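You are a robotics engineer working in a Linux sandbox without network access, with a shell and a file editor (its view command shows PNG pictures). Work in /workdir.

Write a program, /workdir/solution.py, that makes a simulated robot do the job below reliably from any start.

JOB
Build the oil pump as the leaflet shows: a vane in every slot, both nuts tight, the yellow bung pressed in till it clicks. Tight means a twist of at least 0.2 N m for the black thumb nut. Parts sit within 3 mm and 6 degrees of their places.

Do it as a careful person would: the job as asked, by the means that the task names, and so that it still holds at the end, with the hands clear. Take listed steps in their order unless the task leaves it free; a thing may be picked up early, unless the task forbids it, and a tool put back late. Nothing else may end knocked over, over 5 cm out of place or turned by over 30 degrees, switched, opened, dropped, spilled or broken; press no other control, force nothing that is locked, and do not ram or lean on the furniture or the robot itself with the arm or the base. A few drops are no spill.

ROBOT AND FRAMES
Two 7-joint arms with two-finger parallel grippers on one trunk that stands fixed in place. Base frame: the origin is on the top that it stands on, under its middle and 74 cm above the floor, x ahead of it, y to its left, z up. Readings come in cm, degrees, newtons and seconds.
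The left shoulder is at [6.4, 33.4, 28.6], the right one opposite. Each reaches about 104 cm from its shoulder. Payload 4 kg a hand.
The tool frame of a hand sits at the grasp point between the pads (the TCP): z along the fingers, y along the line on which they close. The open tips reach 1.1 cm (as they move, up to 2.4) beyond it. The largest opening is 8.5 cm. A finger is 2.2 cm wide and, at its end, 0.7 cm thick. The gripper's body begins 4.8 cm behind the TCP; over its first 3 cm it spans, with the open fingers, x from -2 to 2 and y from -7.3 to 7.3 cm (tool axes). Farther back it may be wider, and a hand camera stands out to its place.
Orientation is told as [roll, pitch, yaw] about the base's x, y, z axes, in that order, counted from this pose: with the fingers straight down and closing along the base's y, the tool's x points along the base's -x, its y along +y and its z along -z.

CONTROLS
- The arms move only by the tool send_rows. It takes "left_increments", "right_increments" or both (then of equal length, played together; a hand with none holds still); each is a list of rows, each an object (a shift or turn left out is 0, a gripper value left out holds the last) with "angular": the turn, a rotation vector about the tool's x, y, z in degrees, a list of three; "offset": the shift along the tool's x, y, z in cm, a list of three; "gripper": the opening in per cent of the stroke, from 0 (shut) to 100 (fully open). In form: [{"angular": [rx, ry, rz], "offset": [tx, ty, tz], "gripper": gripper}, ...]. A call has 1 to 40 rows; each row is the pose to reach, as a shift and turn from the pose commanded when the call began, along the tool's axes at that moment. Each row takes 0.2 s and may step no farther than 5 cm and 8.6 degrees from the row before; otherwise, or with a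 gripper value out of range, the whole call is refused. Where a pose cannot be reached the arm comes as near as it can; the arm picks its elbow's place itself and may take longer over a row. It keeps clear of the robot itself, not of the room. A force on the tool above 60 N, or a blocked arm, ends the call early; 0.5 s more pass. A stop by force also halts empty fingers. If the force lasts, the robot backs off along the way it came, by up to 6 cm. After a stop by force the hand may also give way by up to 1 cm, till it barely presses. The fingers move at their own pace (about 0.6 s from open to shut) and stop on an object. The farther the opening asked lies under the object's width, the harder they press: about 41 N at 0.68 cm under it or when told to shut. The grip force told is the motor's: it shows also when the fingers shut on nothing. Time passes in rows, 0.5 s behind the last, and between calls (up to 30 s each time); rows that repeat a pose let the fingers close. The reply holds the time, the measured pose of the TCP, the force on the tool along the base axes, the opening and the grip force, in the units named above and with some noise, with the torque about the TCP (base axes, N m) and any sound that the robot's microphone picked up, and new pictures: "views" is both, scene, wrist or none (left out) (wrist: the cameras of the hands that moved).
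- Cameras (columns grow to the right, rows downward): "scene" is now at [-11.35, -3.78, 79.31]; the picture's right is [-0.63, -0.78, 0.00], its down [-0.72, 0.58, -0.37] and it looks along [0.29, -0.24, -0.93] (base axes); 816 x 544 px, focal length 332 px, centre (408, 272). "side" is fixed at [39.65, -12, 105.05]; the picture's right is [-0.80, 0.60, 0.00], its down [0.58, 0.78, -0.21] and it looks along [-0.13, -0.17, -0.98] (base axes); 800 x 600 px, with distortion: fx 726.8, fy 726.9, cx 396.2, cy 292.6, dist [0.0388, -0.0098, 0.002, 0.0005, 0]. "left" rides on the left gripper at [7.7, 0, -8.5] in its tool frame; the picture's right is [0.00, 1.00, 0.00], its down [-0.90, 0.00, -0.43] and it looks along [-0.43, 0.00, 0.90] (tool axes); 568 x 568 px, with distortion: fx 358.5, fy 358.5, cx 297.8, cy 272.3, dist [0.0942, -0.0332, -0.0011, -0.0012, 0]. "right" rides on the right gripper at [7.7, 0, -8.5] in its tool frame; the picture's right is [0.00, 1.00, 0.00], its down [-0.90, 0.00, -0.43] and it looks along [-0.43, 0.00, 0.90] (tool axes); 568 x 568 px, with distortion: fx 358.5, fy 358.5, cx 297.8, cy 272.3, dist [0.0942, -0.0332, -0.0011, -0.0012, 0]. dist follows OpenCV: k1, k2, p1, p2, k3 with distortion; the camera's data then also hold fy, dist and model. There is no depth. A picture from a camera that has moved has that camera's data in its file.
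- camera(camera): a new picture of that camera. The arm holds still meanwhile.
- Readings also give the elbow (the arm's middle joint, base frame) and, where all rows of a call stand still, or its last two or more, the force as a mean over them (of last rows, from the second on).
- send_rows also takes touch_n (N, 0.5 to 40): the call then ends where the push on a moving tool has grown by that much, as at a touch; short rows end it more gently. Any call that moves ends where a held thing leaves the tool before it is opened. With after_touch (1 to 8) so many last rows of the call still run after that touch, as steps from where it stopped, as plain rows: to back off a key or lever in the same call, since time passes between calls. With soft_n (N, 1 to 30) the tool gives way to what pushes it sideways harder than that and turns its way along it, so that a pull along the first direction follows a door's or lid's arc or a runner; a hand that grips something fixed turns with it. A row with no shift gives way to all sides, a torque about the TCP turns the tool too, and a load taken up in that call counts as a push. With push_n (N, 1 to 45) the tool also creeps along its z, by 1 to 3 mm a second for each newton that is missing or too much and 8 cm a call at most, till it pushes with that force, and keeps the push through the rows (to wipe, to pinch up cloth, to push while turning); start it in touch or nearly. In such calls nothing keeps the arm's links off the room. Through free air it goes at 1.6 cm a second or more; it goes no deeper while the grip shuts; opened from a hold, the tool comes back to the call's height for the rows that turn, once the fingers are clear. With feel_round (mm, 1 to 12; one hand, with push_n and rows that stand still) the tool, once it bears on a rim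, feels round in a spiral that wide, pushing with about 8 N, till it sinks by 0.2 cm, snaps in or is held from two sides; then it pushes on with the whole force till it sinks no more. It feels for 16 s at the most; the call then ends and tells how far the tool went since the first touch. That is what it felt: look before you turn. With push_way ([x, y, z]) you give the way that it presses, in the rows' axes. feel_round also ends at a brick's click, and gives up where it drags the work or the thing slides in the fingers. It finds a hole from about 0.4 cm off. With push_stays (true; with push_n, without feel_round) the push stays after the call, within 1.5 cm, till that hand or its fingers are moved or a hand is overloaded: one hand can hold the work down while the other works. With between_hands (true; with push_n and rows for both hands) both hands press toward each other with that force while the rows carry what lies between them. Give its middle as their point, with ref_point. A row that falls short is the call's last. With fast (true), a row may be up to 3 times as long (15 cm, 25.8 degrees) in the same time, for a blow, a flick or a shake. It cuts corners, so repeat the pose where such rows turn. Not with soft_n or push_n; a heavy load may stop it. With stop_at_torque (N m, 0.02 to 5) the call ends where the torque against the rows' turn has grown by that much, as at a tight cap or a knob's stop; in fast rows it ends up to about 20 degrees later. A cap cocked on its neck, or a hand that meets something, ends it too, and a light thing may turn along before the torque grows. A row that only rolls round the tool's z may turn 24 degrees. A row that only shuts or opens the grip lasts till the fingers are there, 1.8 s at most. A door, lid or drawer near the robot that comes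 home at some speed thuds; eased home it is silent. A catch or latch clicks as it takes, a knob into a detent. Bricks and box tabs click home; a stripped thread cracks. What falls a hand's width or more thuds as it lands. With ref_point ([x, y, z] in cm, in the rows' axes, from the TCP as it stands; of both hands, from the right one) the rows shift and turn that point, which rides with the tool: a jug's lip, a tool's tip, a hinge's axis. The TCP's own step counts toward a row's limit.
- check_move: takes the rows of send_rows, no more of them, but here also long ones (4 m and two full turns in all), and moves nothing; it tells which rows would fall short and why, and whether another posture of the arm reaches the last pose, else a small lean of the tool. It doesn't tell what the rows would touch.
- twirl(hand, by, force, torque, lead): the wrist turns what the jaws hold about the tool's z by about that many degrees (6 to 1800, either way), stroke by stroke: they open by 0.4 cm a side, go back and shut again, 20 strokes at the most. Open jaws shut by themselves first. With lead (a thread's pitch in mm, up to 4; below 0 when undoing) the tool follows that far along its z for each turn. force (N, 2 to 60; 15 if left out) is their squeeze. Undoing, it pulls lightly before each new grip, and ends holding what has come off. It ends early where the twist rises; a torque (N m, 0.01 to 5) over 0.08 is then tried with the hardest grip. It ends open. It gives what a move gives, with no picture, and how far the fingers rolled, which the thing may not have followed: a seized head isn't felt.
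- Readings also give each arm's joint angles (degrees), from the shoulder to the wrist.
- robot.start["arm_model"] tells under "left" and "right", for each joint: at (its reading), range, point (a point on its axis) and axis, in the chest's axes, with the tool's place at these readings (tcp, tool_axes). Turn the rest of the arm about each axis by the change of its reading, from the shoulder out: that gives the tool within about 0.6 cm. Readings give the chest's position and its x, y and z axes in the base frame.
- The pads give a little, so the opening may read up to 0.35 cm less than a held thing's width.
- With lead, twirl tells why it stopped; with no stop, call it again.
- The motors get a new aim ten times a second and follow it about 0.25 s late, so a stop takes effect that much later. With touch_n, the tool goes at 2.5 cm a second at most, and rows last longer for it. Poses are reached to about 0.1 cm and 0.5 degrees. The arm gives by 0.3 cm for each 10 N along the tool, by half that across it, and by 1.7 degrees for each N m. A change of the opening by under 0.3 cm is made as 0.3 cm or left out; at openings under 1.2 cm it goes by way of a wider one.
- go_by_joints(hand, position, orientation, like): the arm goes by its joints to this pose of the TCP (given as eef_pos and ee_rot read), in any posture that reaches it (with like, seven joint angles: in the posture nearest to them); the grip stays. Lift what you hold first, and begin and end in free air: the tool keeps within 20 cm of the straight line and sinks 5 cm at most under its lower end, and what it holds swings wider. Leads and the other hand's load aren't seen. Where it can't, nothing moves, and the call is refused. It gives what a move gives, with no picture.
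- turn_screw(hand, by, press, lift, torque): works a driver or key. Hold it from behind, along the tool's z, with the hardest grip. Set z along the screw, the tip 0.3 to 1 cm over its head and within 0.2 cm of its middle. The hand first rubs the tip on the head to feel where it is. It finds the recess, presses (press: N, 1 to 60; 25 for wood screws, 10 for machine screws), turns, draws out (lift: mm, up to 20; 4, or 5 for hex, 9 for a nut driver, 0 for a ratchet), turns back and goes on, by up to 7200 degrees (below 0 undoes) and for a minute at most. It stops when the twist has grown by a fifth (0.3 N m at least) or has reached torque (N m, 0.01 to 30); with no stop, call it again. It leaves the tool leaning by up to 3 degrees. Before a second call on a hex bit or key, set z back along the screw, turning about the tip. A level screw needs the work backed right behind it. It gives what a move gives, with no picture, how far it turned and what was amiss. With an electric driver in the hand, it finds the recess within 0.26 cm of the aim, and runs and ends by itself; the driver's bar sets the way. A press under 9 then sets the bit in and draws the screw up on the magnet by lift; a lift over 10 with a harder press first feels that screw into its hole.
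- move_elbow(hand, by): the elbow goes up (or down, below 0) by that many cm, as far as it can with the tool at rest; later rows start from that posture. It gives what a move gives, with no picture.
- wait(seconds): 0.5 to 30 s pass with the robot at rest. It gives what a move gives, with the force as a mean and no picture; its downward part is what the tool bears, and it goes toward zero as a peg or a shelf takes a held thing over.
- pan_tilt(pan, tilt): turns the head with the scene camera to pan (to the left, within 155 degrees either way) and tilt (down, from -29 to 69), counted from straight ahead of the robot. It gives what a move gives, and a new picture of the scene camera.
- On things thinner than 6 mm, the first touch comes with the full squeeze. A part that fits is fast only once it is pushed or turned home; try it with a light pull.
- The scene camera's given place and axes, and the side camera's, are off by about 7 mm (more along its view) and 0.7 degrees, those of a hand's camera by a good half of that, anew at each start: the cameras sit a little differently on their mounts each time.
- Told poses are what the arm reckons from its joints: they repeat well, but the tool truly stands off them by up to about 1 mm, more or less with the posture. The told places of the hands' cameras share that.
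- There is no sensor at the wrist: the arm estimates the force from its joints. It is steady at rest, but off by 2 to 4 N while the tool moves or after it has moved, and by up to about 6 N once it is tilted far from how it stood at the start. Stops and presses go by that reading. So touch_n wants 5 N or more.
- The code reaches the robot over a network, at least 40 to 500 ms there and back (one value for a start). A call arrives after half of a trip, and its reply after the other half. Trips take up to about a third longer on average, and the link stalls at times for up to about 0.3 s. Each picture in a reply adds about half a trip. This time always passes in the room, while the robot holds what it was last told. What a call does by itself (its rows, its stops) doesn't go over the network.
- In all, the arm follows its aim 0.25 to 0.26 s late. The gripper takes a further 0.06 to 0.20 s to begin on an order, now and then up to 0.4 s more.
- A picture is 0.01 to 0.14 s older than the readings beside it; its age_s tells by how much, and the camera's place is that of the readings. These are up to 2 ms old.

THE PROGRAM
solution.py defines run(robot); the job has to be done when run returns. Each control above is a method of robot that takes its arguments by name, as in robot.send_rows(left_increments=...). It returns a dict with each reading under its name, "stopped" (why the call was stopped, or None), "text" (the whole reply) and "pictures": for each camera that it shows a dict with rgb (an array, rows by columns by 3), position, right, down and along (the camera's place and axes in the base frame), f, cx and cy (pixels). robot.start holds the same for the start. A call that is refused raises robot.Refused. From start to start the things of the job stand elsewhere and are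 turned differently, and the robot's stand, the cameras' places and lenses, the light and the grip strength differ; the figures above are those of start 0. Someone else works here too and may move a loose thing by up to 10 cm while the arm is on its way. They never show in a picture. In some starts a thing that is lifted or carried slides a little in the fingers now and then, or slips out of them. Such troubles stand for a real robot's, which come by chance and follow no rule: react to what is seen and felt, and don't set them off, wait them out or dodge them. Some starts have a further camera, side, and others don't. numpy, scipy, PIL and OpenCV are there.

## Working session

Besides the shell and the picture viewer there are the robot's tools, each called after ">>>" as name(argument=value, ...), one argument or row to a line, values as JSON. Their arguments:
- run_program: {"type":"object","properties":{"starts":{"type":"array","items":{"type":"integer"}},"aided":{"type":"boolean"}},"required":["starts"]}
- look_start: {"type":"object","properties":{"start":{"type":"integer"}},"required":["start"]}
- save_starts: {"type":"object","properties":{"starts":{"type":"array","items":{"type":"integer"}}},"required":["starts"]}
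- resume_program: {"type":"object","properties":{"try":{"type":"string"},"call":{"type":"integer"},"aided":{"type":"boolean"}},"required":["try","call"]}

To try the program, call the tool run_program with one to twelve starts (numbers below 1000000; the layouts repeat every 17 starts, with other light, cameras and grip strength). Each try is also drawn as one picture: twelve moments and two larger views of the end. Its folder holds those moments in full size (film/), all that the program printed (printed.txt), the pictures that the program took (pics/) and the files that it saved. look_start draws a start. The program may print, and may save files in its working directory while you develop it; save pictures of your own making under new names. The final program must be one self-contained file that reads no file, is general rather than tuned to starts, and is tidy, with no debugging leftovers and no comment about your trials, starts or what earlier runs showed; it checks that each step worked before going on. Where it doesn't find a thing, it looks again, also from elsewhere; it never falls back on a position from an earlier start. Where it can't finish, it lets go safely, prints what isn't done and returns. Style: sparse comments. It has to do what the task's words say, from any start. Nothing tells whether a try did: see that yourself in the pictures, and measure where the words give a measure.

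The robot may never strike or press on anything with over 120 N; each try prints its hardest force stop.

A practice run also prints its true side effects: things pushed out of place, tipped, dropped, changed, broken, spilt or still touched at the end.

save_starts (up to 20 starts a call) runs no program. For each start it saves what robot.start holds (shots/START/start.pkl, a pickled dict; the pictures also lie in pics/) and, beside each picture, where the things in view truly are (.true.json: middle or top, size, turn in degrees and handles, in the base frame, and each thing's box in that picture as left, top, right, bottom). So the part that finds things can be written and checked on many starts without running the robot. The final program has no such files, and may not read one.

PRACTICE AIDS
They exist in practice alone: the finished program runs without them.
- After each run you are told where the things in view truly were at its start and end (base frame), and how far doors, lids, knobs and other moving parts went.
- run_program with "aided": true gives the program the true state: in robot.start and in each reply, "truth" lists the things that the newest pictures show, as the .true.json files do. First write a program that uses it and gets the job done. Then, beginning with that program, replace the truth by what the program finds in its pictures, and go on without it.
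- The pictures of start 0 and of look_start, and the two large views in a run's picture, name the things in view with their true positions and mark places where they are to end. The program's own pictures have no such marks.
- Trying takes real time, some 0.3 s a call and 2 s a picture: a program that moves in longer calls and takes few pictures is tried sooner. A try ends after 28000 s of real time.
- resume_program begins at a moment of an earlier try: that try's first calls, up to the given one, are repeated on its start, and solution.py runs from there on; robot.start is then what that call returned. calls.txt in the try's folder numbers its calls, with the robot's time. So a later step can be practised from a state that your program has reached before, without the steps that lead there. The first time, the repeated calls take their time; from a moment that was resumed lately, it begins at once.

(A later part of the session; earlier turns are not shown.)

```bash
cd /workdir && cat src/i_job.py
```

```text
TOUCH = 12.
PLATE, ROTOR = 0.6, 2.4
NUT_START, NUT_SEAT, BOSS_TOP, BUNG_SEAT = 8.18, 7.62, 8.1, 7.2


class Handler(Bench):
    """Takes parts, carries them and puts them down."""

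    def stops(self, part, rests, fall=0.25):
        """Places on the bench where the part may be put down, turned in one of these ways."""
        level = self.cell.level
        return [Seat(flat(*spot[:2], 0, yaw) @ resting(part.kind, R, level), LIFT, 0, fall, level + 0.02)
                for spot in self.free_spots(part) for R in rests for yaw in range(0, 360, 30)]

    def detour(self, planner, part, seats):
        """A carry to a place on the bench from which the work can go on, or None."""
        upright = self.stops(part, [np.eye(3)])
        for stops, onward in ((upright, seats), (self.stops(part, FALLEN[part.kind]), upright)):
            for _ in range(10):
                way = stops and planner.carry(part, stops)
                if not way:
                    break
                if onward and self.planner.carry(part, onward, way.put.part, 600):
                    return way
                stops = [s for s in stops if gap(s.T, way.put.part)[0] > 4 or gap(s.T, way.put.part)[1] > 40]
        return None

    def plan(self, part, seats):
        return self.planner.carry(part, seats) or self.detour(self.planner, part, seats)

    def press(self, part, way, depth, force, shift=0 * UP):
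        """Presses on a part with the shut fingers, and may draw it along."""
        arm = self.arm
        arm.travel(way.q)
        if self.body.clearance(part) < 1:
            arm.register(arm.look(), [self.body] + [t for t in self.fitted if t is not part], self.others())
        arm.fingers(0)
        arm.move(shifted(way.tool, 0.5 * UP), 1., touch_n=20.)
        arm.move(shifted(way.tool, -depth * UP), 0.1, touch_n=force)
        if shift.any():
            arm.play([arm.goal] * 4 + list(arm.line(shifted(arm.goal, shift), 0.25)),
                     push_n=force, push_way=(-arm.goal[2, :3]).tolist())
        arm.move(shifted(arm.goal, LIFT * UP), 0.7)
        arm.fingers(5)

    def drag(self, part):
        """Draws a part that is hemmed in toward the open; false if there is no way."""
        others = self.others(part)
        line = part.centre + np.outer(np.arange(0, 6, 0.05), UP)
        top = line[np.argmax([part.distance(p[None]) > 0 for p in line] * (line[:, 2] > part.centre[2] + 0.2))]

        def room(shift):
            moved = Thing(part.kind, shifted(part.T, shift))
            return min([moved.clearance(t, 4) for t in others] + [np.linalg.norm(moved.centre - self.arm.foot) / 6])

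        least = min(room(0 * UP), 0) - 0.1
        shifts = [s for r in (2.5, 4.5, 7) for s in at(circle(r, n=24), 0) if all(room(s * k / 8) > least for k in range(1, 9))]
        for shift in sorted(shifts, key=lambda s: np.linalg.norm(s) / 5 - room(s))[:12]:
            way = room(shift) > room(0 * UP) + 0.3 and self.planner.poke(top, part, shift)
            if way:
                self.press(part, way, 0.15, 9., shift)
                part.T = shifted(part.T, shift)
                return True
        return False

    def relay(self, part, seats):
        """Has the other arm bring a part within easy reach; false if it can't."""
        helper, = [arm for arm in self.cell.arms if arm is not self.main]
        self.park(self.main, 55)
        self.arm = helper
        if len(self.overview) < 7:
            self.overview += self.sweep(helper)
            self.note_obstacles(self.overview, helper.foot)
            self.park(helper)
        way = self.detour(Planner(helper), part, seats)
        if way:
            helper.fingers(way.opening)
            helper.travel(way.q)
            self.grasp(part, way, np.eye(4))
            self.put_down(way.put)
        self.dismiss()
        return bool(way)

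    def dismiss(self):
        self.park(self.arm)
        self.arm = self.main

    def grasp(self, part, way, change):
        """Takes a part that lies by this change off the place for which the way was planned, and lifts it."""
        arm, tool, path = self.arm, change @ way.tool, change @ way.path
        arm.move(path[0], opening=way.opening)
        arm.fingers(way.opening)
        stopped = arm.play(np.vstack([arm.line(path[2], 0.45), between(path[2], tool, np.arange(1, 5) / 4)]), touch_n=TOUCH)
        if stopped and gap(arm.T, tool)[0] > 0.25:
            stopped = arm.move(tool, 0.2, touch_n=TOUCH) and gap(arm.T, tool)[0] > 0.25
        else:
            stopped = False
        if not stopped:
            arm.fingers(0)
        if stopped or not -0.5 < arm.opening - way.width < 0.25 or arm.opening < 0.12:
            arm.fingers(way.opening)
            arm.move(path[0])
            self.planner.shunned.append(way.tool)
            part.misses += 1
            raise Lost(part, "couldn't be gripped")
        arm.held, arm.width, arm.hold = part, way.width, self.squared(inv(arm.T) @ change @ way.part, way.grip)
        arm.play(np.vstack([arm.line(path[2], 0.35), path[1::-1]]))
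        if arm.room(arm.q) < 0:
            self.retreat()

    def fetch(self, part, seats):
        """Takes the part; gives the way to a seat, or to a place on the bench where it can be gripped anew."""
        arm = self.arm
        for _ in range(7):
            way = self.plan(part, seats)
            if not way:
                hemmed = min(part.clearance(t) for t in self.others(part)) < 1
                self.sighted(part)
                if not (hemmed and self.drag(part) or self.relay(part, seats) or self.drag(part)):
                    break
                raise Lost(part, 'has been moved into the open')
            wide = max([w for w in (6.5, 5., 3.5) if arm.hand_room(way.hover, w) > 0.8] + [way.opening])
            if arm.opening > wide + 0.5 and arm.hand_room(way.hover, arm.opening) < 1.2 or arm.opening < wide - 0.5:
                arm.fingers(wide)
            self.planner.shunned.append(way.tool)
            arm.travel(way.q)
            self.planner.shunned.pop()
            before = part.T
            if not self.confirm(part, arm.look()):
                raise Lost(part, "isn't where it was")
            if gap(part.T, before)[0] < 0.5 and gap(part.T, before)[1] < 4:
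                self.grasp(part, way, part.T @ inv(before))
                return way.put
        self.planner.shunned.clear()
        raise Trouble(f'no way to grip the {part.kind}')

    def sighted(self, part):
        if not self.confirm(part, self.close_view(part.centre, 17)):
            raise Lost(part, "isn't where it was")

    @staticmethod
    def squared(hold, grip):
        """The pads centre a part and turn it flat against themselves."""
        ideal = inv(grip)
        angle = turn_of(hold[:3, :3] @ ideal[:3, :3].T)[1]
        return pose(hold[:3, 3] * (1, 0, 1), about(1, angle) @ ideal[:3, :3])

    def measure_hold(self, view):
        """Measures how the part lies between the pads, even after a slide; a wide one shows their middle."""
        arm, part, others = self.arm, self.arm.held, self.others()
        axes, expected = view.tool[:3, :3], part.T
        wide = part.kind in ('plate', 'ring')
        roll = 0.4 if wide or part.kind == 'cover' else 1
        freedom = (0.1, 0.05, 0.1, 0.05, 0.4, 0.05) if part.kind == 'vane' else (0.25, 0.1, 0.25, roll, 3, roll)
        refine([Trace(view, part, others)], {part: freedom}, (4, 2.5, 1.5), axes)
        part.score, kept = agreement([Trace(view, part, others)]), part.T
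        if part.kind != 'vane':
            x, z, angle = pairs(*[np.arange(-0.9, 0.91, 0.075)] * 2, np.arange(-9, 10, 3))
            frame = pose(apply(expected, part.shape.centre), axes)
            part.T = expected
            lock_on([Trace(view, part, others)], part, frame @ pose(np.c_[x, 0 * x, z], about(1, angle)) @ inv(frame))
            refine([Trace(view, part, others)], {part: (0.4, 0.1, 0.4, roll, 6, roll)}, (4, 2.5, 1.5), axes)
            slid = agreement([Trace(view, part, others)])
            part.score, part.T = (slid, part.T) if slid > part.score + 0.12 else (part.score, kept)
        arm.hold = inv(view.tool) @ part.T
        if wide and part.score > 0.5:
            aside = np.clip(apply(arm.hold, part.shape.centre)[1], -0.15, 0.15)
            arm.lens.error[0] -= aside
            arm.hold[1, 3] -= aside
            part.T = view.tool @ arm.hold

    def lower(self, way):
        """Slides the held part down onto its seat; tells how far above the planned depth it stopped."""
        arm, seat = self.arm, way.seat
        tool = way.part @ inv(arm.hold)
        arm.settle(shifted(tool, (seat.entry + (0.25 if seat.entry else 0.9)) * UP))
        heights = [*np.arange(seat.entry + 0.75, seat.entry - 0.6, -0.1), *np.arange(seat.entry - 0.7, way.drop, -0.2)]
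        short = np.inf
        for _ in range(4):
            left = [h for h in heights if way.drop + 0.02 < h < arm.goal[2, 3] - tool[2, 3] - 0.02] + [way.drop]
            stopped = arm.play(pose(np.outer(left, UP)) @ tool, touch_n=TOUCH)
            before, short = short, arm.T[2, 3] - tool[2, 3] - way.drop
            if not stopped or short < seat.give or short > before - 0.15:
                break
        return short

    def release(self, way):
        arm = self.arm
        part, arm.held = arm.held, None
        part.T, part.askew = way.part, False
        arm.fingers(slack_opening(arm.width))
        up = way.hover[2, 3] - arm.T[2, 3]
        arm.play([shifted(arm.goal, h * UP) for h in (0.3, 0.7, *np.linspace(1.3, max(up, 1.5), int(up) + 1))])

    def put_down(self, way):
        self.arm.travel(way.q)
        if self.arm is self.main:
            self.measure_hold(self.arm.look())
        self.lower(way)
        self.release(way)

    def set_down(self):
        """Puts the held part on a bare place of the bench."""
        arm = self.arm
        for fall in (0.25, 1.5):
            for rests in ([np.eye(3)], FALLEN[arm.held.kind]):
                stops = self.stops(arm.held, rests, fall)
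                way = stops and Planner(arm).deliver(arm.held, stops, inv(arm.hold), arm.width)
                if way:
                    return self.put_down(way)
        raise Trouble(f'no place to put the {arm.held.kind} down')
```

```bash
cd /workdir && cat src/j_job.py
```

```text
PATIENCE = 14
ORDER = ['plate', 'rotor', 'ring', *['vane'] * 6, 'plate', 'cover', 'nut', 'nut', 'bung']


class Job(Handler):
    def seat(self, z, top, fall, floor, across=0., spin=0., sweep=0., on=None, give=0.3):
        """A seat at a height over the body's foot, where things stand up to the height top."""
        base = self.body.T if on is None else flat(*on.T[:2, 3], self.cell.level, yaw_of(on.T))
        T = base @ flat(0, 0, z, spin) @ flat(across, 0)
        return Seat(T, max(STUD_TOP, top) + 1.3 - z, top - z, fall, floor + self.cell.level + 0.2, sweep, on, give)

    def seats(self, kind):
        """The free seats for the next part."""
        done = {t.kind: t for t in self.fitted}
        low, high = DECK + PLATE, DECK + PLATE + ROTOR
        if kind == 'plate':
            z = high if done else DECK
            return [self.seat(z, STUD_TOP, 1.6 - 0.6 * bool(done), z)]
        if kind == 'rotor':
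            return [self.seat(low, SHAFT_TOP, 1.2, low)]
        if kind == 'ring':
            return [self.seat(low, STUD_TOP, 1.6, low)]
        if kind == 'cover':
            return [self.seat(high + PLATE, STUD_TOP, 0.8, high + PLATE)]
        if kind == 'bung':
            return [self.seat(BUNG_SEAT + 0.2, BOSS_TOP, 0, BOSS_TOP + 0.2, on=done['cover'], give=0.5)]
        if kind == 'vane':
            seats = [self.seat(low, high, 1.6, high, SLOT, a, on=done['rotor']) for a in SIX]
        else:
            seats = [self.seat(NUT_START - 0.15, STUD_TOP, 0, BOSS_TOP, STUD, a, 80, give=0.45) for a in (0, 180)]
        return [s for s in seats if all(np.linalg.norm((t.T - s.T)[:2, 3]) > 0.7 for t in self.fitted if t.kind == kind)]

    def nests(self, kind):
        seats = [s.T for s in self.seats(kind)] if kind == ORDER[len(self.fitted)] else []
        return super().nests(kind) + seats

    def fit(self, part):
        """Brings a part to a free seat and lowers it; gives the way, with the part still in the hand."""
        arm, seats = self.arm, self.seats(part.kind)
        for _ in range(5):
            way = self.fetch(part, seats)
            if way.seat in seats:
                break
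            self.put_down(way)
        else:
            raise Trouble(f'the {part.kind} could not be brought into a good grip')
        arm.travel(way.q)
        for _ in range(2 if part.kind == 'vane' else 3):
            arm.move(shifted(way.part @ inv(arm.hold), (way.seat.entry + 0.7) * UP), 0.5, touch_n=20.)
            view = arm.look()
            self.measure_hold(view)
            arm.register(view, [self.body] + self.fitted, self.others())
            if way.seat.on:
                before = way.seat.on.T
                fit_on_bench([view], way.seat.on, self.others(), (2.5, 1.5), (0.05, 0.05, 0.005, 0.01, 0.01, 3))
                way.part = way.seat.on.T @ inv(before) @ way.part
            if self.lower(way) < way.seat.give:
                return way
        raise Trouble(f"the {part.kind} doesn't slide into place")

    def shows(self, part, view):
        """Whether a view shows the part on the pump; if so, its place is measured."""
        self.arm.register(view, [self.body] + [t for t in self.fitted if t is not part], self.others())
        if part.kind == 'vane':
            return self.slot_filled(part, view)
        lock_on([Trace(view, part, self.others())], part, pose(np.outer(np.arange(-0.3, 1.01, 0.05), UP)))
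        spin = 2 if PERIOD.get(part.kind, 1) else 0.01
        part.score = fit_on_bench([view], part, self.others(), (2.5, 1.5), (0.06, 0.06, 0.3, 0.5, 0.5, spin))
        return part.score > 0.3 and tinted(part.kind, colour([view], part, self.others()))

    def slot_filled(self, vane, view):
        """An empty slot shows the bronze plate below; a vane is as grey as the rotor, but darker."""
        rotor, = self.cell.all('rotor')
        slot = shades([view], apply(vane.T, at(np.c_[np.arange(-3, 4) / 10, np.zeros(7)], 2.35)), [self.body])
        steel = shades([view], apply(rotor.T, at(hexagon(1.5), ROTOR)), [self.body])
        return (len(slot) > 3 and len(steel) > 1 and np.mean(warmth(slot) < np.median(warmth(steel)) + 0.06) > 0.7
                and np.median(slot) < 0.8 * np.median(steel))

    def sight(self, part):
        """Looks at a part on the pump from where the hand is, and from elsewhere if that doesn't show it."""
        place = part.T
        if self.shows(part, self.arm.look()):
            return
        self.retreat()
        for view in self.close_views(part.centre, 17, 2):
            part.T = place
            if self.shows(part, view):
                return
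        part.T = place
        raise Lost(part, "isn't on its seat")

    def push(self, part, points, height, force):
        ways = [self.planner.poke(apply(part.T, point), part) for point in points]
        if not any(ways):
            raise Trouble(f'no room to press the {part.kind}')
        for way in filter(None, ways):
            self.press(part, way, height + 0.03 * force, force)

    def stack(self, part):
        self.release(self.fit(part))
        self.arm.fingers(max(self.arm.opening, 5))

    def bed(self, part):
        """Makes sure that a part lies all the way down."""
        seat = min(self.seats(part.kind), key=lambda s: np.linalg.norm(s.T[:3, 3] - part.centre))
        for last in (False, True):
            self.sight(part)
            height = part.T[2, 3] - seat.T[2, 3]
            if height < 0.25:
                return
            if not last:
                self.push(part, part.shape.spots[[0, 3]], height, 15.)
                part.T = shifted(part.T, -height * UP)
        part.askew = True
        raise Trouble(f'the {part.kind} hangs above its seat')

    def start_nut(self, nut):
        """Sets a nut on a stud and turns it till a light pull shows that the thread has it."""
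        arm = self.arm
        way = self.fit(nut)
        pressed, axis = arm.goal, way.part[:3, 3]
        arm.play([swung(pressed, axis, -a) for a in np.linspace(0, way.seat.sweep, 14)[1:]])
        before = arm.T
        arm.move(shifted(arm.goal, (before[2, 3] - arm.goal[2, 3] + 0.3) * UP), 0.15)
        if arm.T[2, 3] - before[2, 3] > 0.17:
            raise Trouble("the nut didn't take the thread")
        arm.move(before, 0.15)
        way.part = flat(*axis[:2], self.cell.level + NUT_START)
        self.release(way)

    def stroke(self, turns, slack):
        """Turns the nut in the hardest grip, then opens and goes back."""
        arm = self.arm
        stopped = arm.play(turns, 0)
        if not stopped or 'left the' in stopped:
            reached = np.argmin([gap(T, arm.goal)[1] for T in turns])
            stopped = arm.play([turns[reached], *turns[reached::-1]] if stopped else turns[::-1], slack)
        if stopped:
            raise Trouble(f'the hand was stopped at the nut: {stopped}')

    def tighten(self, nut):
        """Turns the nut in strokes till it sinks no more and the pads slip on it in their hardest grip."""
        arm, width = self.arm, FACES['nut'][0].width
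        seat = flat(*nut.T[:2, 3], self.cell.level + NUT_SEAT)
        way = self.planner.strokes(nut, shifted(seat, 0.1 * UP))
        arm.fingers(width + 1.4)
        self.planner.shunned.append(way.tool)
        arm.travel(way.q)
        self.sight(nut)
        tool = shifted(way.tool, (nut.T - seat)[:3, 3] * (1, 1, 0))
        if gap(arm.T, way.hover)[0] > 1 or arm.move(tool, 0.5, touch_n=TOUCH):
            raise Trouble("the fingers can't get round the nut")
        self.planner.shunned.pop()
        turns = [swung(tool, nut.T[:3, 3], -a) for a in np.linspace(0, way.sweep, int(way.sweep / 8) + 2)]
        heights = []
        for _ in range(12):
            arm.fingers(width + 1.4)
            if not self.shows(nut, arm.look()):
                raise Trouble('the nut is hard to see')
            heights.append(nut.T[2, 3] - seat[2, 3])
            if len(heights) > 2 and heights[-3] - heights[-1] < 0.16:
                if heights[-1] < 0.26:
                    arm.move(shifted(tool, LIFT * UP), 0.7)
                    return
                if heights[-1] > 0.5:
                    nut.askew = True
                    break
            for _ in range(round(450 / way.sweep)):
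                self.stroke(turns, width + 0.8)
        raise Trouble("the nut doesn't run down")

    def set_bung(self, bung):
        """Sets the bung in its hole and pushes it on while the pads keep it straight."""
        way = self.fit(bung)
        self.cell.clicks = 0
        self.arm.move(shifted(self.arm.goal, -0.9 * UP), 0.1, touch_n=22.)
        self.release(way)
        self.arm.fingers(5)

    def press_home(self, bung):
        for force in (30., 40., 40., None):
            self.sight(bung)
            height = bung.T[2, 3] - self.cell.level - BUNG_SEAT
            if height < (0.5 if self.cell.clicks else 0.15):
                return
            if force:
                self.cell.clicks = 0
                self.push(bung, [(0, 0, 2)], height, force)
        bung.askew = True
        raise Trouble("the bung doesn't click home")

    def survey(self):
        self.find_pump()
        self.take_stock(self.overview)
        self.study_pump()

    def add(self, kind):
        """Fits one part; any that lies on the pump is taken first."""
        if not self.loose(kind) and kind not in self.last_seen:
            self.take_stock(self.sweep(self.arm))
        loose = sorted(self.loose(kind), key=lambda t: self.body.clearance(t) > 2.9)
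        part = loose[0] if loose else self.search(kind, self.last_seen.get(kind, self.body.centre))
        place, finish = {'nut': (self.start_nut, self.tighten),
                         'bung': (self.set_bung, self.press_home)}.get(kind, (self.stack, self.bed))
        seat = nested(part, [s.T for s in self.seats(kind)])
        if part.askew or seat is None or part.bottom - seat[2, 3] > 0.9:
            place(part)
        elif kind not in ('nut', 'bung'):
            part.T = seat
        finish(part)
        self.fitted.append(part)
        self.planner.shunned.clear()

    def recover(self, trouble):
        """Gets the hands free, and finds a part that has been lost."""
        if isinstance(trouble, Lost):
            self.cell.things.remove(trouble.part)
            self.last_seen[trouble.part.kind] = trouble.part.centre
        self.retreat()
        if self.arm.held:
            self.set_down()
        if self.arm is not self.main:
            self.dismiss()
        if isinstance(trouble, Lost):
            lost = trouble.part
            if lost.misses > 2:
                self.ghosts.append(lost.centre)
            found = self.search(lost.kind, lost.centre)
            found.misses = lost.misses * (np.linalg.norm(found.centre - lost.centre) < 1)

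    def assemble(self):
        trouble, patience = None, PATIENCE
        while len(self.fitted) < len(ORDER):
            try:
                if trouble:
                    self.recover(trouble)
                self.add(ORDER[len(self.fitted)])
                trouble, patience = None, PATIENCE
            except Trouble as new:
                trouble, patience = new, patience - (5 if isinstance(new, Missing) else 1)
                if patience <= 0:
                    raise

    def leave(self):
        """Lets go of anything that is held, and takes the hands away from the work."""
        with contextlib.suppress(Trouble):
            self.retreat()
            if self.arm.held:
                self.set_down()
        with contextlib.suppress(Trouble):
            self.park(self.arm)


def run(robot):
    job = Job(robot)
    try:
        job.survey()
        job.assemble()
    except Trouble as trouble:
        print(f"Not done: {', '.join(ORDER[len(job.fitted):])} ({trouble}).")
    if job.body:
        job.leave()
```

```bash
cd /workdir && cat src/g_plan.py
```

```text
class Face:
    """Two opposite faces that the pads may take, across the y axis of a frame in the part.

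    A crude one only serves to move the part on the bench; under a ledged one there is no room for the pads.
    """

    def __init__(self, width, half, low, high, cost=0., spin=0., frame=np.eye(4), crude=False, ledged=False):
        self.width, self.half, self.low, self.high, self.cost = width, half, low, high, cost
        self.frame, self.crude, self.ledged = frame @ flat(0, 0, 0, spin), crude, ledged
        self.grips = functools.cache(self.grips)

    def grips(self, lean):
        """Tool poses in the part's frame at this lean, and what their weakness costs."""
        R = leaning(0, lean)
        u, h = pairs(np.linspace(-self.half, self.half, 15), np.linspace(self.low, self.high, 17))
        tu, th = pairs(np.arange(-2.1, 2.2, 0.1 if self.width == 1.06 else 0.3),
                       np.arange(self.low - 1.2, self.high + 1.3, min(0.15, (self.high - self.low) / 5)))
        du, dh = u - tu[:, None], h - th[:, None]
        across, along = du * R[0, 0] + dh * R[2, 0], du * R[0, 2] + dh * R[2, 2]
        on = (abs(across) < 1.05) & (along < -0.03) & (along > -3)
        n = np.maximum(on.sum(1), 1)
        mu, mh = on @ u / n, on @ h / n
        spread = np.sqrt(np.maximum(on @ (u * u + h * h) / n - mu ** 2 - mh ** 2, 1e-6))
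        bite = on.mean(1) * (self.high - self.low) * max(1, self.half / 1.05)
        wanted = min(1.1, 0.8 * (self.high - self.low))
        good = (spread > (0.09 if self.ledged else 0.16)) & (abs(mu) < 1.5) & (bite > (0 if self.crude else 0.4 * wanted))
        if self.ledged:
            good &= th - 1.1 * abs(R[2, 0]) > self.low + 0.03
        tips = np.c_[tu, 0 * tu, th][good]
        cost = 0.7 / spread + 3 * np.maximum(wanted - bite, 0) + 1.2 * mu ** 2 + 0.3 * ((on * across).sum(1) / n) ** 2
        return self.frame @ pose(tips - tip_reach(self.width) * R[:, 2], R), self.cost + cost[good]


def flange_faces(low, high):
    return [Face(5.4, 2.1, low, high)] + [Face(6.84, 0.3, low, high, 1, spin, crude=True) for spin in (-35.8, 35.8)]


def end_faces(length, half, high):
    return Face(length, half, -high, high, 2, frame=pose([0, 0, length / 2], about(0, 90)), crude=True)


FACES = {
    'plate': flange_faces(0, 0.6),
    'ring': flange_faces(0, 2.4),
    'cover': flange_faces(0.15, 1.15) + [Face(2.78, 0.1, 1.32, 1.7, 0, a, crude=True, ledged=True) for a in range(0, 180, 15)],
    'rotor': [Face(4., 0.3, 0, 2.4, spin=30), Face(3.96, 0.1, 0, 2.4, 0.5), end_faces(2.4, 1.5, 1.5)],
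    'vane': [Face(0.5, 0.53, 0, 2.3), Face(1.06, 0.25, 0, 2.3, spin=90, crude=True), end_faces(2.3, 0.53, 0.25)],
    'nut': [Face(2.58, 0.1, 0.5, 1.5), end_faces(1.5, 0.6, 0.6)],
    'bung': [Face(2., 0.1, 1, 2), end_faces(2., 0.3, 0.3)],
}
LIFT = 3.5


def likenesses(kind, T):
    """The poses in which the part looks the same."""
    turns = pose(R=about(2, np.arange(0, 360, PERIOD.get(kind, 180) or 15)))
    if tilt_of(T) > 30 and kind not in ('cover', 'nut', 'bung'):
        turns = np.vstack([turns, turns @ pose([0, 0, SHAPES[kind].high[2]], about(1, 180))])
    return T @ turns


def pad_floor(T, width):
    """The height of the pads' lowest corner."""
    corners = [(x, y * (width / 2 + 0.65), tip_reach(width)) for x in (-1.1, 1.1) for y in (-1, 1)]
    return apply(T, corners)[..., 2].min(-1)


def slack_opening(width):
    return max(width + 0.7, 1.3)


def slant_cost(T):
    """Steep hands are best, and the camera sees most from the upper side."""
    lean = np.degrees(np.arccos(np.clip(-T[..., 2, 2], -1, 1)))
    under = np.degrees(np.arcsin(np.clip(-T[..., 2, 0], 0, 1)))
    return np.where((lean < 66) & (abs(T[..., 2, 1]) < 0.5), 0.6 * (lean / 40) ** 2 + (under / 35) ** 2, np.inf)


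def cramp_cost(room):
    return 3 * max(0, 0.55 - room)


class Seat:
    """Where a part is to go. Above that, it hovers at rise, first meets something at entry, and may slide
    down by itself from fall; the pads stay above floor."""

    def __init__(self, T, rise, entry=0., fall=0., floor=0., sweep=0., on=None, give=0.3):
        self.T, self.rise, self.entry, self.fall, self.floor, self.sweep = T, rise, entry, fall, floor, sweep
        self.on, self.give = on, give

    def path(self, tool, drop=0.):
        """Tool poses from the hover down to the seat, and on through the first turn of a nut."""
        down = pose(np.outer(np.linspace(self.rise, drop, 4), UP)) @ tool[..., None, :, :]
        turns = [swung(down[..., -1:, :, :], self.T[:3, 3], -a) for a in np.arange(self.sweep, 0, -25)[::-1]]
        return np.concatenate([down] + turns, -3)


class Way:
    """One end of a carry: the tool pose at the part, the hover pose with its posture, and the cost."""

    def __init__(self, cost, part, tool, hover, q, **more):
        self.cost, self.part, self.tool, self.hover, self.q = cost, part, tool, hover, q
        vars(self).update(more)


class Planner:
    def __init__(self, arm):
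        self.arm, self.shunned = arm, []

    def reach_cost(self, paths):
        cost = slant_cost(paths[:, -1])
        steep = np.isfinite(cost)
        if steep.any():
            cost[steep] += self.arm.postures(paths[steep], 0.)[1].min(-1)
        return cost

    def fresh(self, tool):
        return not any(np.linalg.norm(tool[:3, 3] - T[:3, 3]) < 2 and gap(tool, T)[1] < 12 for T in self.shunned)

    def take(self, part, source, grip, width):
        """The way in to a part and out with it, or None."""
        tool, room = source @ grip, self.arm.hand_room
        shut = room(tool, width, [part], 0.6)
        if shut < 0.15 or not self.fresh(tool):
            return None
        for out in (UP, unit(UP - tool[:3, 2]), -tool[:3, 2]):
            path = np.array([shifted(tool, UP + s * out) for s in (LIFT - 1, (LIFT - 1) / 2, 0)] + [tool])
            for extra in (1.4, 0.9, 0.55):
                least = shut
                for T in path[::-1]:
                    least = min(least, room(T, width + extra, [part], 0.6)) if least >= 0.15 else least
                if least >= min(shut, 0.25 if extra > 0.6 else 0.15):
                    found = self.arm.posture(path)
                    if found is None:
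                        return None
                    cost = found[1] + slant_cost(tool) + cramp_cost(least) + (1.4 - extra) + (out is not UP) * 0.5
                    return Way(cost, source, tool, path[0], found[0][0], opening=width + extra, path=path)
        return None

    def put(self, part, seat, goal, grip, width):
        """The way down to a seat and out again with open fingers, or None."""
        tool = goal @ grip

        def room(T):
            least = self.arm.hand_room(T, slack_opening(width), [part], 0.6)
            return least if least < 0.15 else min(least, self.arm.hand_room(T, width, [part], 0.6))

        lowest = max(0., seat.floor - pad_floor(tool, width))
        if lowest > seat.fall or not self.fresh(tool) or room(shifted(tool, seat.fall * UP)) < 0.15:
            return None
        for drop in [*np.arange(lowest, seat.fall, 0.15), seat.fall]:
            least = room(shifted(tool, drop * UP))
            if least >= 0.15:
                break
        path = seat.path(tool, drop)
        found = self.arm.posture(path)
        if found is None:
            return None
        for T in [*path, shifted(tool, (drop + 0.7) * UP)]:
            least = min(least, room(T))
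            if least < 0.15:
                return None
        cost = found[1] + slant_cost(tool) + 0.5 * cramp_cost(least) + 1.2 * drop
        return Way(cost, goal, tool, path[0], found[0][0], seat=seat, drop=drop)

    @staticmethod
    def cheapest(costs, attempt, limit=np.inf):
        best = None
        for i in np.argsort(costs):
            if costs[i] >= (best.cost - 0.3 if best else limit):
                break
            way = attempt(i)
            if way and way.cost < (best.cost if best else limit):
                best = way
        return best

    @staticmethod
    def goals(kind, seats):
        return [(seat, T) for seat in seats for T in (likenesses(kind, seat.T) if seat.entry else [seat.T])]

    def deliver(self, part, seats, grip, width):
        """The best seat for a part that is in the hand."""
        goals = self.goals(part.kind, seats)
        costs = self.reach_cost(np.array([seat.path(T @ grip) for seat, T in goals]))
        return self.cheapest(costs, lambda i: self.put(part, *goals[i], grip, width))

    def options(self, part, sources, goals):
        """The grips that the arm may bring to both ends of a carry, with a lower bound of the cost, best first."""
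        options, on_pump = [], goals[0][0].entry > 0
        for face, lean in itertools.product(FACES[part.kind], range(-180, 180, 5)):
            if face.crude and on_pump:
                continue
            G, costs = face.grips(lean)
            if not len(G) or not np.isfinite(slant_cost(sources @ G[0])).any():
                continue
            usual = G[costs.argmin()]
            at_goal = self.reach_cost(np.array([seat.path(T @ usual) for seat, T in goals]))
            if not np.isfinite(at_goal).any():
                continue
            at_source = self.reach_cost(np.stack([shifted(sources @ usual, LIFT * UP), sources @ usual], 1))
            seat, goal = goals[at_goal.argmin()]
            drop = np.maximum(seat.floor - pad_floor(goal @ G, face.width), 0)
            above = pad_floor(sources[at_source.argmin()] @ G, face.width) - self.arm.cell.level
            bound = costs + 1.2 * drop + 3 * np.maximum(0.55 - above - GRAZE, 0) + at_source.min() + at_goal.min()
            options += [(bound[i], costs[i], G[i], face.width, at_source, at_goal)
                        for i in np.flatnonzero((above > 0.16 - GRAZE) & (drop <= seat.fall) & np.isfinite(bound))]
        return sorted(options, key=lambda option: option[0])

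    def carry(self, part, seats, source=None, tries=1500):
        """The best grip that suits both the part's place and one of the seats, with the ways at both ends."""
        sources, goals = likenesses(part.kind, part.T if source is None else source), self.goals(part.kind, seats)
        best = None
        for n, (bound, cost, grip, width, at_source, at_goal) in enumerate(self.options(part, sources, goals)[:tries]):
            limit = best.cost if best else np.inf
            if bound > limit - 0.3 - n / 200:
                break
            take = self.cheapest(at_source, lambda i: self.take(part, sources[i], grip, width), limit - cost - at_goal.min())
            put = take and self.cheapest(at_goal, lambda i: self.put(part, *goals[i], grip, width), limit - cost - take.cost)
            if put:
                best = take
                vars(best).update(cost=cost + take.cost + put.cost, grip=grip, width=width, put=put)
        return best

    def strokes(self, nut, seated):
        """The way to a nut from which the hand can turn it clockwise in long, easy strokes."""
        arm, face = self.arm, FACES['nut'][0]
        width, steps, best = face.width, 15, None
        spins = pose(R=about(2, -10. * np.arange(36)))
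        runs = (np.arange(36)[:, None] + np.arange(steps + 1)) % 36
        for lean in range(-60, 61, 5):
            G, costs = face.grips(lean)
            costs = np.where(pad_floor(G, width) > 0.4, costs, np.inf)
            tools = seated @ spins @ G[costs.argmin()]
            q = arm.chain.solve(tools, SWIVELS[:, None])
            with np.errstate(invalid='ignore'):
                good = (arm.chain.slack(q) > 5) & (q[..., 5] > 18)
                good[good] = arm.link_room(q[good]) > 0.5 if good.any() else True
                for i in np.flatnonzero(good.any(0)):
                    good[:, i] &= self.fresh(tools[i]) and all(
                        arm.hand_room(tools[i], w, [nut], 0.4) > 0.25 for w in (width, width + 0.8))
                smooth = abs(np.diff(q[:, runs], axis=2)).max(-1) < 25
            length = np.cumprod(good[:, runs[:, 1:]] & smooth, axis=2).sum(2) * good
            cost = 40 / np.maximum(length, 0.01) + (SWIVELS[:, None] / 70) ** 2 + slant_cost(tools) + 0.3 * costs.min()
            for k, i in zip(*np.unravel_index(np.argsort(cost, axis=None)[:6], cost.shape)):
                if length[k, i] < 4 or best and cost[k, i] > best.cost:
                    break
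                path = arm.chain.follow(q[k, i], tools[runs[i, 1:length[k, i] + 1]])
                n = np.cumprod((arm.chain.slack(path) > 3) & (arm.link_room(path) > 0.3)).sum()
                hover = shifted(tools[i], LIFT * UP)
                above = arm.chain.solve(hover, SWIVELS[k])
                total = cost[k, i] + 40 / max(n, 0.01) - 40 / length[k, i]
                if (n >= 4 and arm.chain.slack(above) > 3 and arm.link_room(above) > 0.3
                        and arm.hand_room(hover, width + 1.4) > 0.3 and (not best or total < best.cost)):
                    best = Way(total, seated, tools[i], hover, above, sweep=10. * n)
        if not best:
            raise Trouble('no room to turn the nut')
        return best

    def poke(self, point, part, shift=0 * UP):
        """The way to a point on a part, to press on it with the shut fingers' lowest edge and draw it along, or None."""
        toward, lean = pairs(np.arange(0, 360, 15), [a for a in range(-60, 61, 5) if a])
        R = leaning(toward, lean)
        edge = np.c_[-1.1 * np.sign(lean), 0 * lean, 0 * lean + tip_reach(0)]
        tools = pose(point - (R @ edge[..., None])[..., 0], R)
        paths = np.stack([shifted(tools, d) for d in (LIFT * UP, shift + LIFT * UP, shift, shift / 2, -UP, 0 * UP)], 1)

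        def attempt(i):
            if (self.fresh(tools[i]) and all(self.arm.hand_room(T, 0, [part], 0.6) > 0.2 for T in paths[i, [5, 3, 2, 1, 0]])
                    and self.arm.hand_room(shifted(tools[i], 0.6 * UP), 0, (), 0.6) > 0.05):
                found = self.arm.posture(paths[i], self.arm.q)
                return found and Way(found[1] + slant_cost(tools[i]), part.T, tools[i], paths[i, 0], found[0][0])
            return None

        return self.cheapest(self.reach_cost(paths), attempt)

    def vantage(self, target, distance, taken, refused, home):
        """A posture from which the camera sees a point, unlike the views taken; far from home the hand stays high."""
        arm = self.arm
        toward, slant, far = pairs(np.arange(0, 360, 15), (-35, -15, 0, 20, 35), (1, 1.25, 1.6))
        R = leaning(toward, slant + 21)
        eyes = target + (distance * far)[:, None] * (about(2, toward) @ about(1, slant) @ UP)
        tools = pose(eyes - R @ MOUNT[:3, 3], R)
        q, costs = arm.postures(tools[:, None], 6.)
        costs = (costs + np.nan_to_num(abs(q[:, :, 0] - arm.q).max(-1)) / 90).min(1) + 4 * (far - 1)
        costs[(np.linalg.norm((tools[:, :3, 3] - home)[:, :2], axis=1) > 33) & (tools[:, 2, 3] < 14)] = np.inf
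        for T in refused:
            costs[np.linalg.norm(tools[:, :3, :3] - T[:3, :3], axis=(1, 2)) < 0.9] += 6
        for view in taken:
            like = unit(eyes - target) @ unit(view.T[:3, 3] - target)
            costs += 5 * np.exp((like - 1) / 0.12) + np.maximum(R[:, :, 1] @ view.tool[:3, 1], 0)
        for i in np.argsort(costs)[:np.isfinite(costs).sum()]:
            sight = np.linspace(eyes[i], target, 12)[:-1]
            if (min(line_distance(sight, a, b).min() - r for a, b, r in arm.column() + arm.posts()) > 0
                    and not hidden(eyes[i], target[None], arm.cell.all('leaflet')).any()
                    and arm.hand_room(tools[i], STROKE) > 2.5):
                found = arm.posture(tools[i][None], arm.q)
                if found:
                    return found[0][0]
        raise Trouble('no place to look from')
```

```bash
cd /workdir && cat dev/t11.py dev/tail.py dev/chaos.py
```

```text
# coverage of the planner: whole layouts ("L k...") or random drops ("D kind n k...")
exec(open('/workdir/dev/t7.py').read().split("if __name__")[0])
def setup(k):
    f=Fake(k);j=Job(f);cell=j.cell;cell.things=world(k);j.body=cell.all('body')[0]
    j.arm,far=cell.arms if j.body.T[1,3]>0 else cell.arms[::-1]
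    j.park(far);j.planner=Planner(j.arm);j.wood=np.ones(3)
    globals()['shades']=lambda v,p,o:np.ones((len(p),3))
    return j
def chain(j,part,seats):
    out=[];t0=time.time()
    for _ in range(4):
        try:
            w=j.plan(part,seats)
            if not w: raise Trouble()
        except Trouble:
            other,=[a for a in j.cell.arms if a is not j.arm];j.park(j.arm,55);t1=time.time()
            w=j.detour(Planner(other),part,seats)
            return None,'+'.join(out)+f'NONE {t1-t0:.0f}s other: {w and (round(w.cost,1),w.width,w.put.part[:2,3])}'
        out.append(f'w{w.width:.1f}c{w.cost:.0f}');part.T=w.put.part
        if w.put.seat in seats: return w,'+'.join(out)+f' {time.time()-t0:.0f}s'
    return None,'+'.join(out)+'LOOP'
def advance(j,upto):
    for kind in ORDER[:upto]:
        if j.loose(kind): p=j.loose(kind)[0]
        else: p=Thing(kind,np.eye(4));j.cell.things.append(p)
        p.T=j.seats(kind)[0].T;j.fitted.append(p)
if __name__=='__main__':
  if sys.argv[1]=='L':
    for k in map(int,sys.argv[2:]):
        j=setup(k);out=[]
        for kind in ORDER:
            if not j.loose(kind): advance1=Thing(kind,j.seats(kind)[0].T);j.fitted.append(advance1);j.cell.things.append(advance1);continue
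            part=j.loose(kind)[0];at_=part.T[:2,3].copy();seats=j.seats(kind);w,msg=chain(j,part,seats)
            if not w: part.T=seats[0].T
            if not w or '+' in msg or w.cost>7: out.append(f'{kind} {at_} {msg}')
            j.fitted.append(part)
        print(k,'; '.join(out),flush=True)
  else:
    kind,n=sys.argv[2],int(sys.argv[3]);tot=bad=0
    for k in map(int,sys.argv[4:]):
        rng=np.random.default_rng(k);j=setup(k);advance(j,ORDER.index(kind))
        if not j.loose(kind): continue
        part=j.loose(kind)[0];src=[t.centre for t in j.loose(kind)];seats=j.seats(kind);out=[]
        for i in range(n):
            R=([np.eye(3)]+FALLEN[kind])[rng.choice(len(FALLEN[kind])+1,p=np.r_[.5,np.ones(len(FALLEN[kind]))/len(FALLEN[kind])*.5])]
            while True:
                s=rng.uniform();p=src[rng.integers(len(src))]*(1-s)+j.body.centre*s+rng.normal(0,4,3)
                part.T=flat(*p[:2],0,rng.uniform(0,360))@resting(kind,R,0)
                if min(part.clearance(t) for t in j.others(part))>0.02 and np.linalg.norm(part.T[:3,3]-j.arm.foot)>9: break
            near=min(j.others(part),key=part.clearance);c=part.clearance(near);T0=part.T
            w,msg=chain(j,part,seats);tot+=1;bad+=not w
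            if not w or '-v' in os.environ.get('V',''): print(k,T0[:2,3],'tilt',round(tilt_of(T0)),'h',round(SHAPES[kind].corners.dot(T0[2,:3]).max()+T0[2,3],1),near.kind,round(c,1),'foot',round(np.linalg.norm(T0[:3,3]-j.arm.foot)),msg,flush=True)
    print('failed',bad,'of',tot)
# ---- development hooks ----
import pickle, time, traceback, os
np.set_printoptions(precision=2, suppress=True, linewidth=220)
_LOG = open('log.txt', 'w')
_S = {'n': 0, 'calls': 0, 'job': None}


def log(*a):
    j = _S['job']
    print(f"[{_S['calls']} {j.cell.now['time']:.0f}]" if j else '', *a, file=_LOG, flush=True)


def six(A, B):
    return np.concatenate([A[:3, 3] - B[:3, 3], turn_of(A[:3, :3] @ B[:3, :3].T)])


def hook(cls, name, after=None, before=None):
    if not hasattr(cls, name):
        return
    f = getattr(cls, name)

    def g(self, *a, **k):
        pre = before(self, *a, **k) if before else None
        try:
            r = f(self, *a, **k)
        except Trouble as e:
            if isinstance(e, Lost) and name == 'call':
                log('   lost at', e.part.centre, a[0], self.opening, self.cell.now['stopped'], [l for l in self.cell.now['text'].split('\n') if l.startswith('heard')])
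            if not getattr(e, 'logged', 0) and not isinstance(e, Refusal):
                log('!!', name, type(e).__name__, str(e)[:70], *([(np.array(k.get('like')) - self.q).round()] if isinstance(e, Refusal) else [])); e.logged = 1
            raise
        if after:
            after(self, r, pre, *a, **k)
        return r
    setattr(cls, name, g)


def _called(self, r, pre, control, *a, **k):
    now = self.cell.now
    snd = [l[:110] for l in now['text'].split('\n') if not l.startswith(('left_', 'right_', 'chest', 'time', 'left joints', 'right joints', 'stopped', 'head pan', 'stops so far'))]
    if (r and 'changed by as much' not in r) or snd:
        log('   call', control, 'stopped:', (r or '')[:130], snd, 'F', self.read('wrist_force'), 'M', self.read('wrist_torque'))


def _count(self, *a, **k):
    _S['calls'] += 1


def _looked(self, v, pre):
    _S['n'] += 1
    _S['view'] = v
    v.n = _S['n']
    v.truth = _S.get('truth')


def truly(part):
    t = _S.get('truth')
    if not t:
        return ''
    t = [x for x in (t['things'] if isinstance(t, dict) else t) if part.kind in x['name']]
    x = min(t, key=lambda x: np.linalg.norm(x['centre'] - part.centre), default=None)
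    return f"TRUE {x['centre'] - part.centre} tilt {x.get('tilt')} vs {tilt_of(part.T):.0f} yaw {wrap(x['yaw'] - yaw_of(part.T), 90):.0f}" if x else 'TRUE none'


def alltrue(kind):
    t = _S.get('truth')
    t = [x for x in (t['things'] if isinstance(t, dict) else t) if kind in x['name']] if t else []
    return [(x['centre'], x.get('tilt')) for x in t if all(np.linalg.norm(x['centre'] - k.centre) > .7 for k in _S['job'].cell.all(kind))]


def snap(tag, v=None):
    v, j = v or _S['view'], _S['job']
    pickle.dump(dict(rgb=v.rgb, told=v.told, jitter=v.jitter, lens=v.lens.error, focal=v.focal, middle=v.middle, dist=v.dist, tool=v.tool, opening=v.opening,
                     truth=_S.get('truth') if v is _S['view'] else v.truth, things=[(t.kind, t.T, t is j.arm.held) for t in j.cell.things]), open(f'v{v.n:03d}_{tag}.pkl', 'wb'))


hook(Arm, 'call', _called, _count)
hook(Arm, 'look', _looked, _count)
hook(Arm, 'travel')
_route = Arm.route


def _routed(self, goal):
    try:
        return _route(self, goal)
    except Blocked:
        pickle.dump((self.side, self.q, goal, self.opening, [a.q for a in self.cell.arms], [(t.kind, t.T) for t in self.cell.things], self.held and self.hold), open(f'route{_S["calls"]}.pkl', 'wb'))
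        raise


Arm.route = _routed
hook(Arm, 'move', lambda s, r, p, T, *a, **k: _S.setdefault('errs', []).append(six(s.T, T)[:3].round(3)))
hook(Arm, 'settle', lambda s, r, p, T, *a: log('   settle', p, *_S['errs'], six(s.T, T)[3:]), lambda s, T, *a: _S.update(errs=[]) or six(s.T, T)[:3])
hook(Arm, 'register', lambda s, r, p, v, *a: log('   register', six(s.T, p)), lambda s, *a: s.T)
hook(Bench, 'find_pump', lambda s, r, p: log('pump', s.body.T[:3, 3], s.arm.lens.error, [(t.T[:2, 3], round(t.score, 2)) for t in s.cell.all('leaflet')]))
hook(Bench, 'study_pump', lambda s, r, p: log('study', s.body.T[:3, 3], round(yaw_of(s.body.T), 2), s.arm.lens.error, s.cell.all('unions')[0].centre))
hook(Bench, 'seek', lambda s, r, p, v, kind, *a: log(' seek', kind, [(t.centre.round(1), round(tilt_of(t.T)), round(t.score, 2)) for t in r]))
hook(Bench, 'confirm', lambda s, r, p, part, v: (log('  confirm', v.n, part.kind, r, round(part.score, 2), six(part.T, p)), snap('confirm')), lambda s, part, v: part.T)
hook(Job, 'plan', lambda s, w, p, part, seats: log('plan NONE', part.kind, part.centre, round(tilt_of(part.T))) if not w else log('plan', part.kind, 'final' if w.put.seat in seats else 'STOP', f'cost {w.cost:.1f} lean {np.degrees(np.arcsin(w.tool[2, 0])):.0f} drop {w.put.drop:.2f} open {w.opening:.2f} cpu {time.process_time() - p:.0f}'), lambda *a: time.process_time())
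hook(Job, 'grasp', lambda s, r, p, part, w, *a: log('  held', part.kind, s.arm.opening, s.arm.read('finger_force'), six(s.arm.hold, inv(w.grip))))
hook(Job, 'measure_hold', lambda s, r, p, v: (log('  hold', v.n, round(s.arm.held.score, 2), six(s.arm.hold, p), truly(s.arm.held)), snap('hold')), lambda s, v: s.arm.hold)
hook(Job, 'lower', lambda s, r, p, *a: log('  lower', round(r, 2), s.arm.read('wrist_force')))
hook(Job, 'shows', lambda s, r, p, part, v: (log('  sight', v.n, part.kind, r, round(part.score, 2), six(part.T, p), 'z', round(part.T[2, 3] - s.cell.level, 2)), snap('sight', v)), lambda s, part, *a: part.T)
hook(Job, 'recover', None, lambda s, t: log('** recover', t))
hook(Job, 'drag', lambda s, r, p, *a: log('  drag', r))
hook(Job, 'relay', lambda s, r, p, *a: log('  relay', r))
hook(Bench, 'suspects', lambda s, r, p, v, kind, place, *a: log('  suspects', [x.n for x in v], place[:2].round(), [(t.centre.round(1), round(tilt_of(t.T)), round(t.score, 2)) for t in r[:3]], f'cpu {time.process_time() - p:.0f}', alltrue(kind)), lambda *a: time.process_time())
hook(Bench, 'search', lambda s, r, p, *a: log('  found', r.kind, r.centre, round(tilt_of(r.T)), round(r.score, 2), truly(r)))
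hook(Job, 'set_down', lambda s, r, p: log('  set down'))
hook(Bench, 'close_view', lambda s, r, p, *a: snap('close', r))
hook(Bench, 'sweep', lambda s, r, p, *a: s.body and [snap('sweep', v) for v in r])
hook(Job, 'press', lambda s, r, p, *a: log('  press', r))
hook(Job, 'start_nut')
hook(Job, 'tighten', lambda s, r, p, *a: log('  tight', s.arm.read('finger_force')))
hook(Planner, 'strokes', lambda s, w, p, *a: log('  strokes', w.sweep, round(np.degrees(np.arcsin(w.tool[2, 0]))), w.q))
hook(Job, '__init__', lambda s, r, p, robot: _S.update(job=s))


class _P(pickle.Pickler):
    def persistent_id(self, o):
        if isinstance(o, type) and globals().get(o.__name__) is o:
            return 'class', o.__name__
        if isinstance(o, Face):
            return 'none', 0
        if o is _S['job'].cell.robot:
            return 'robot', 0
        if o is _S['job'].cell.now:
            return 'now', 0
        if isinstance(o, Shape):
            for k, v in SHAPES.items():
                if v is o:
                    return 'shape', k


def checkpoint(j, *a, **k):
    for v in j.overview:
        v._layers = None
    _P(open(f'state{_S["calls"]:04d}.pkl', 'wb')).dump((j, _S['calls'], _S['n']))
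    log('== checkpoint', _S['calls'], *[x for x in a if isinstance(x, str)])


hook(Job, 'add', None, checkpoint)
_run = run


def _resume(robot, path):
    class U(pickle.Unpickler):
        def persistent_load(self, p):
            return {'class': globals().get(p[1]), 'none': None, 'robot': robot, 'now': robot.start, 'shape': SHAPES.get(p[1])}[p[0]]
    j, _S['calls'], _S['n'] = U(open(path, 'rb')).load()
    _S['job'] = j
    globals().get('experiment', Job.assemble)(j)


def run(robot):
    camera = robot.camera

    def kept(**k):
        r = camera(**k)
        _S['truth'] = r.get('truth')
        return r
    robot.camera = kept
    try:
        if 'RESUME' in globals():
            _resume(robot, RESUME)
        else:
            _run(robot)
    except Exception:
        log(traceback.format_exc())
        print('EXC', traceback.format_exc().splitlines()[-1])
    log('end cpu', round(time.process_time()), 'fitted', len(_S['job'].fitted))
# test harness: lets parts fall on the way, to exercise the recovery
_grasp = Job.grasp
_rng = None


def _chaotic(self, part, way, change):
    global _rng
    _grasp(self, part, way, change)
    _rng = _rng or np.random.default_rng(int(abs(self.body.T[0, 3] * 1e6)) % 9973)
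    dropped = _S.setdefault('dropped', {})
    key = len(self.fitted)
    if dropped.get(key, 0) < 1 and _rng.uniform() < CHAOS.get(part.kind, 0):
        dropped[key] = dropped.get(key, 0) + 1
        arm = self.arm
        to = unit((self.body.centre - part.centre) * (1, 1, 0)) * _rng.uniform(0, 6) + _rng.normal(0, 1.2, 3) * (1, 1, 0) + _rng.uniform(0, 4) * UP
        T = shifted(arm.goal, to)
        if arm.posture([T]) and arm.hand_room(T, arm.width + 2) > 1:
            arm.move(shifted(arm.goal, to * 0.6), 1.)
            arm.held = None
            arm.play(between(arm.goal, T, np.arange(1, 4) / 3), arm.width + 1.5)
        else:
            arm.held = None
            arm.fingers(arm.width + 1.5)
        part.T = arm.T @ arm.hold
        log('   CHAOS', part.kind, part.centre)
        raise Lost(part, 'chaos')


Job.grasp = _chaotic
CHAOS = dict(plate=.6, rotor=.8, ring=.8, vane=.5, cover=.8, nut=.6, bung=.8)
```

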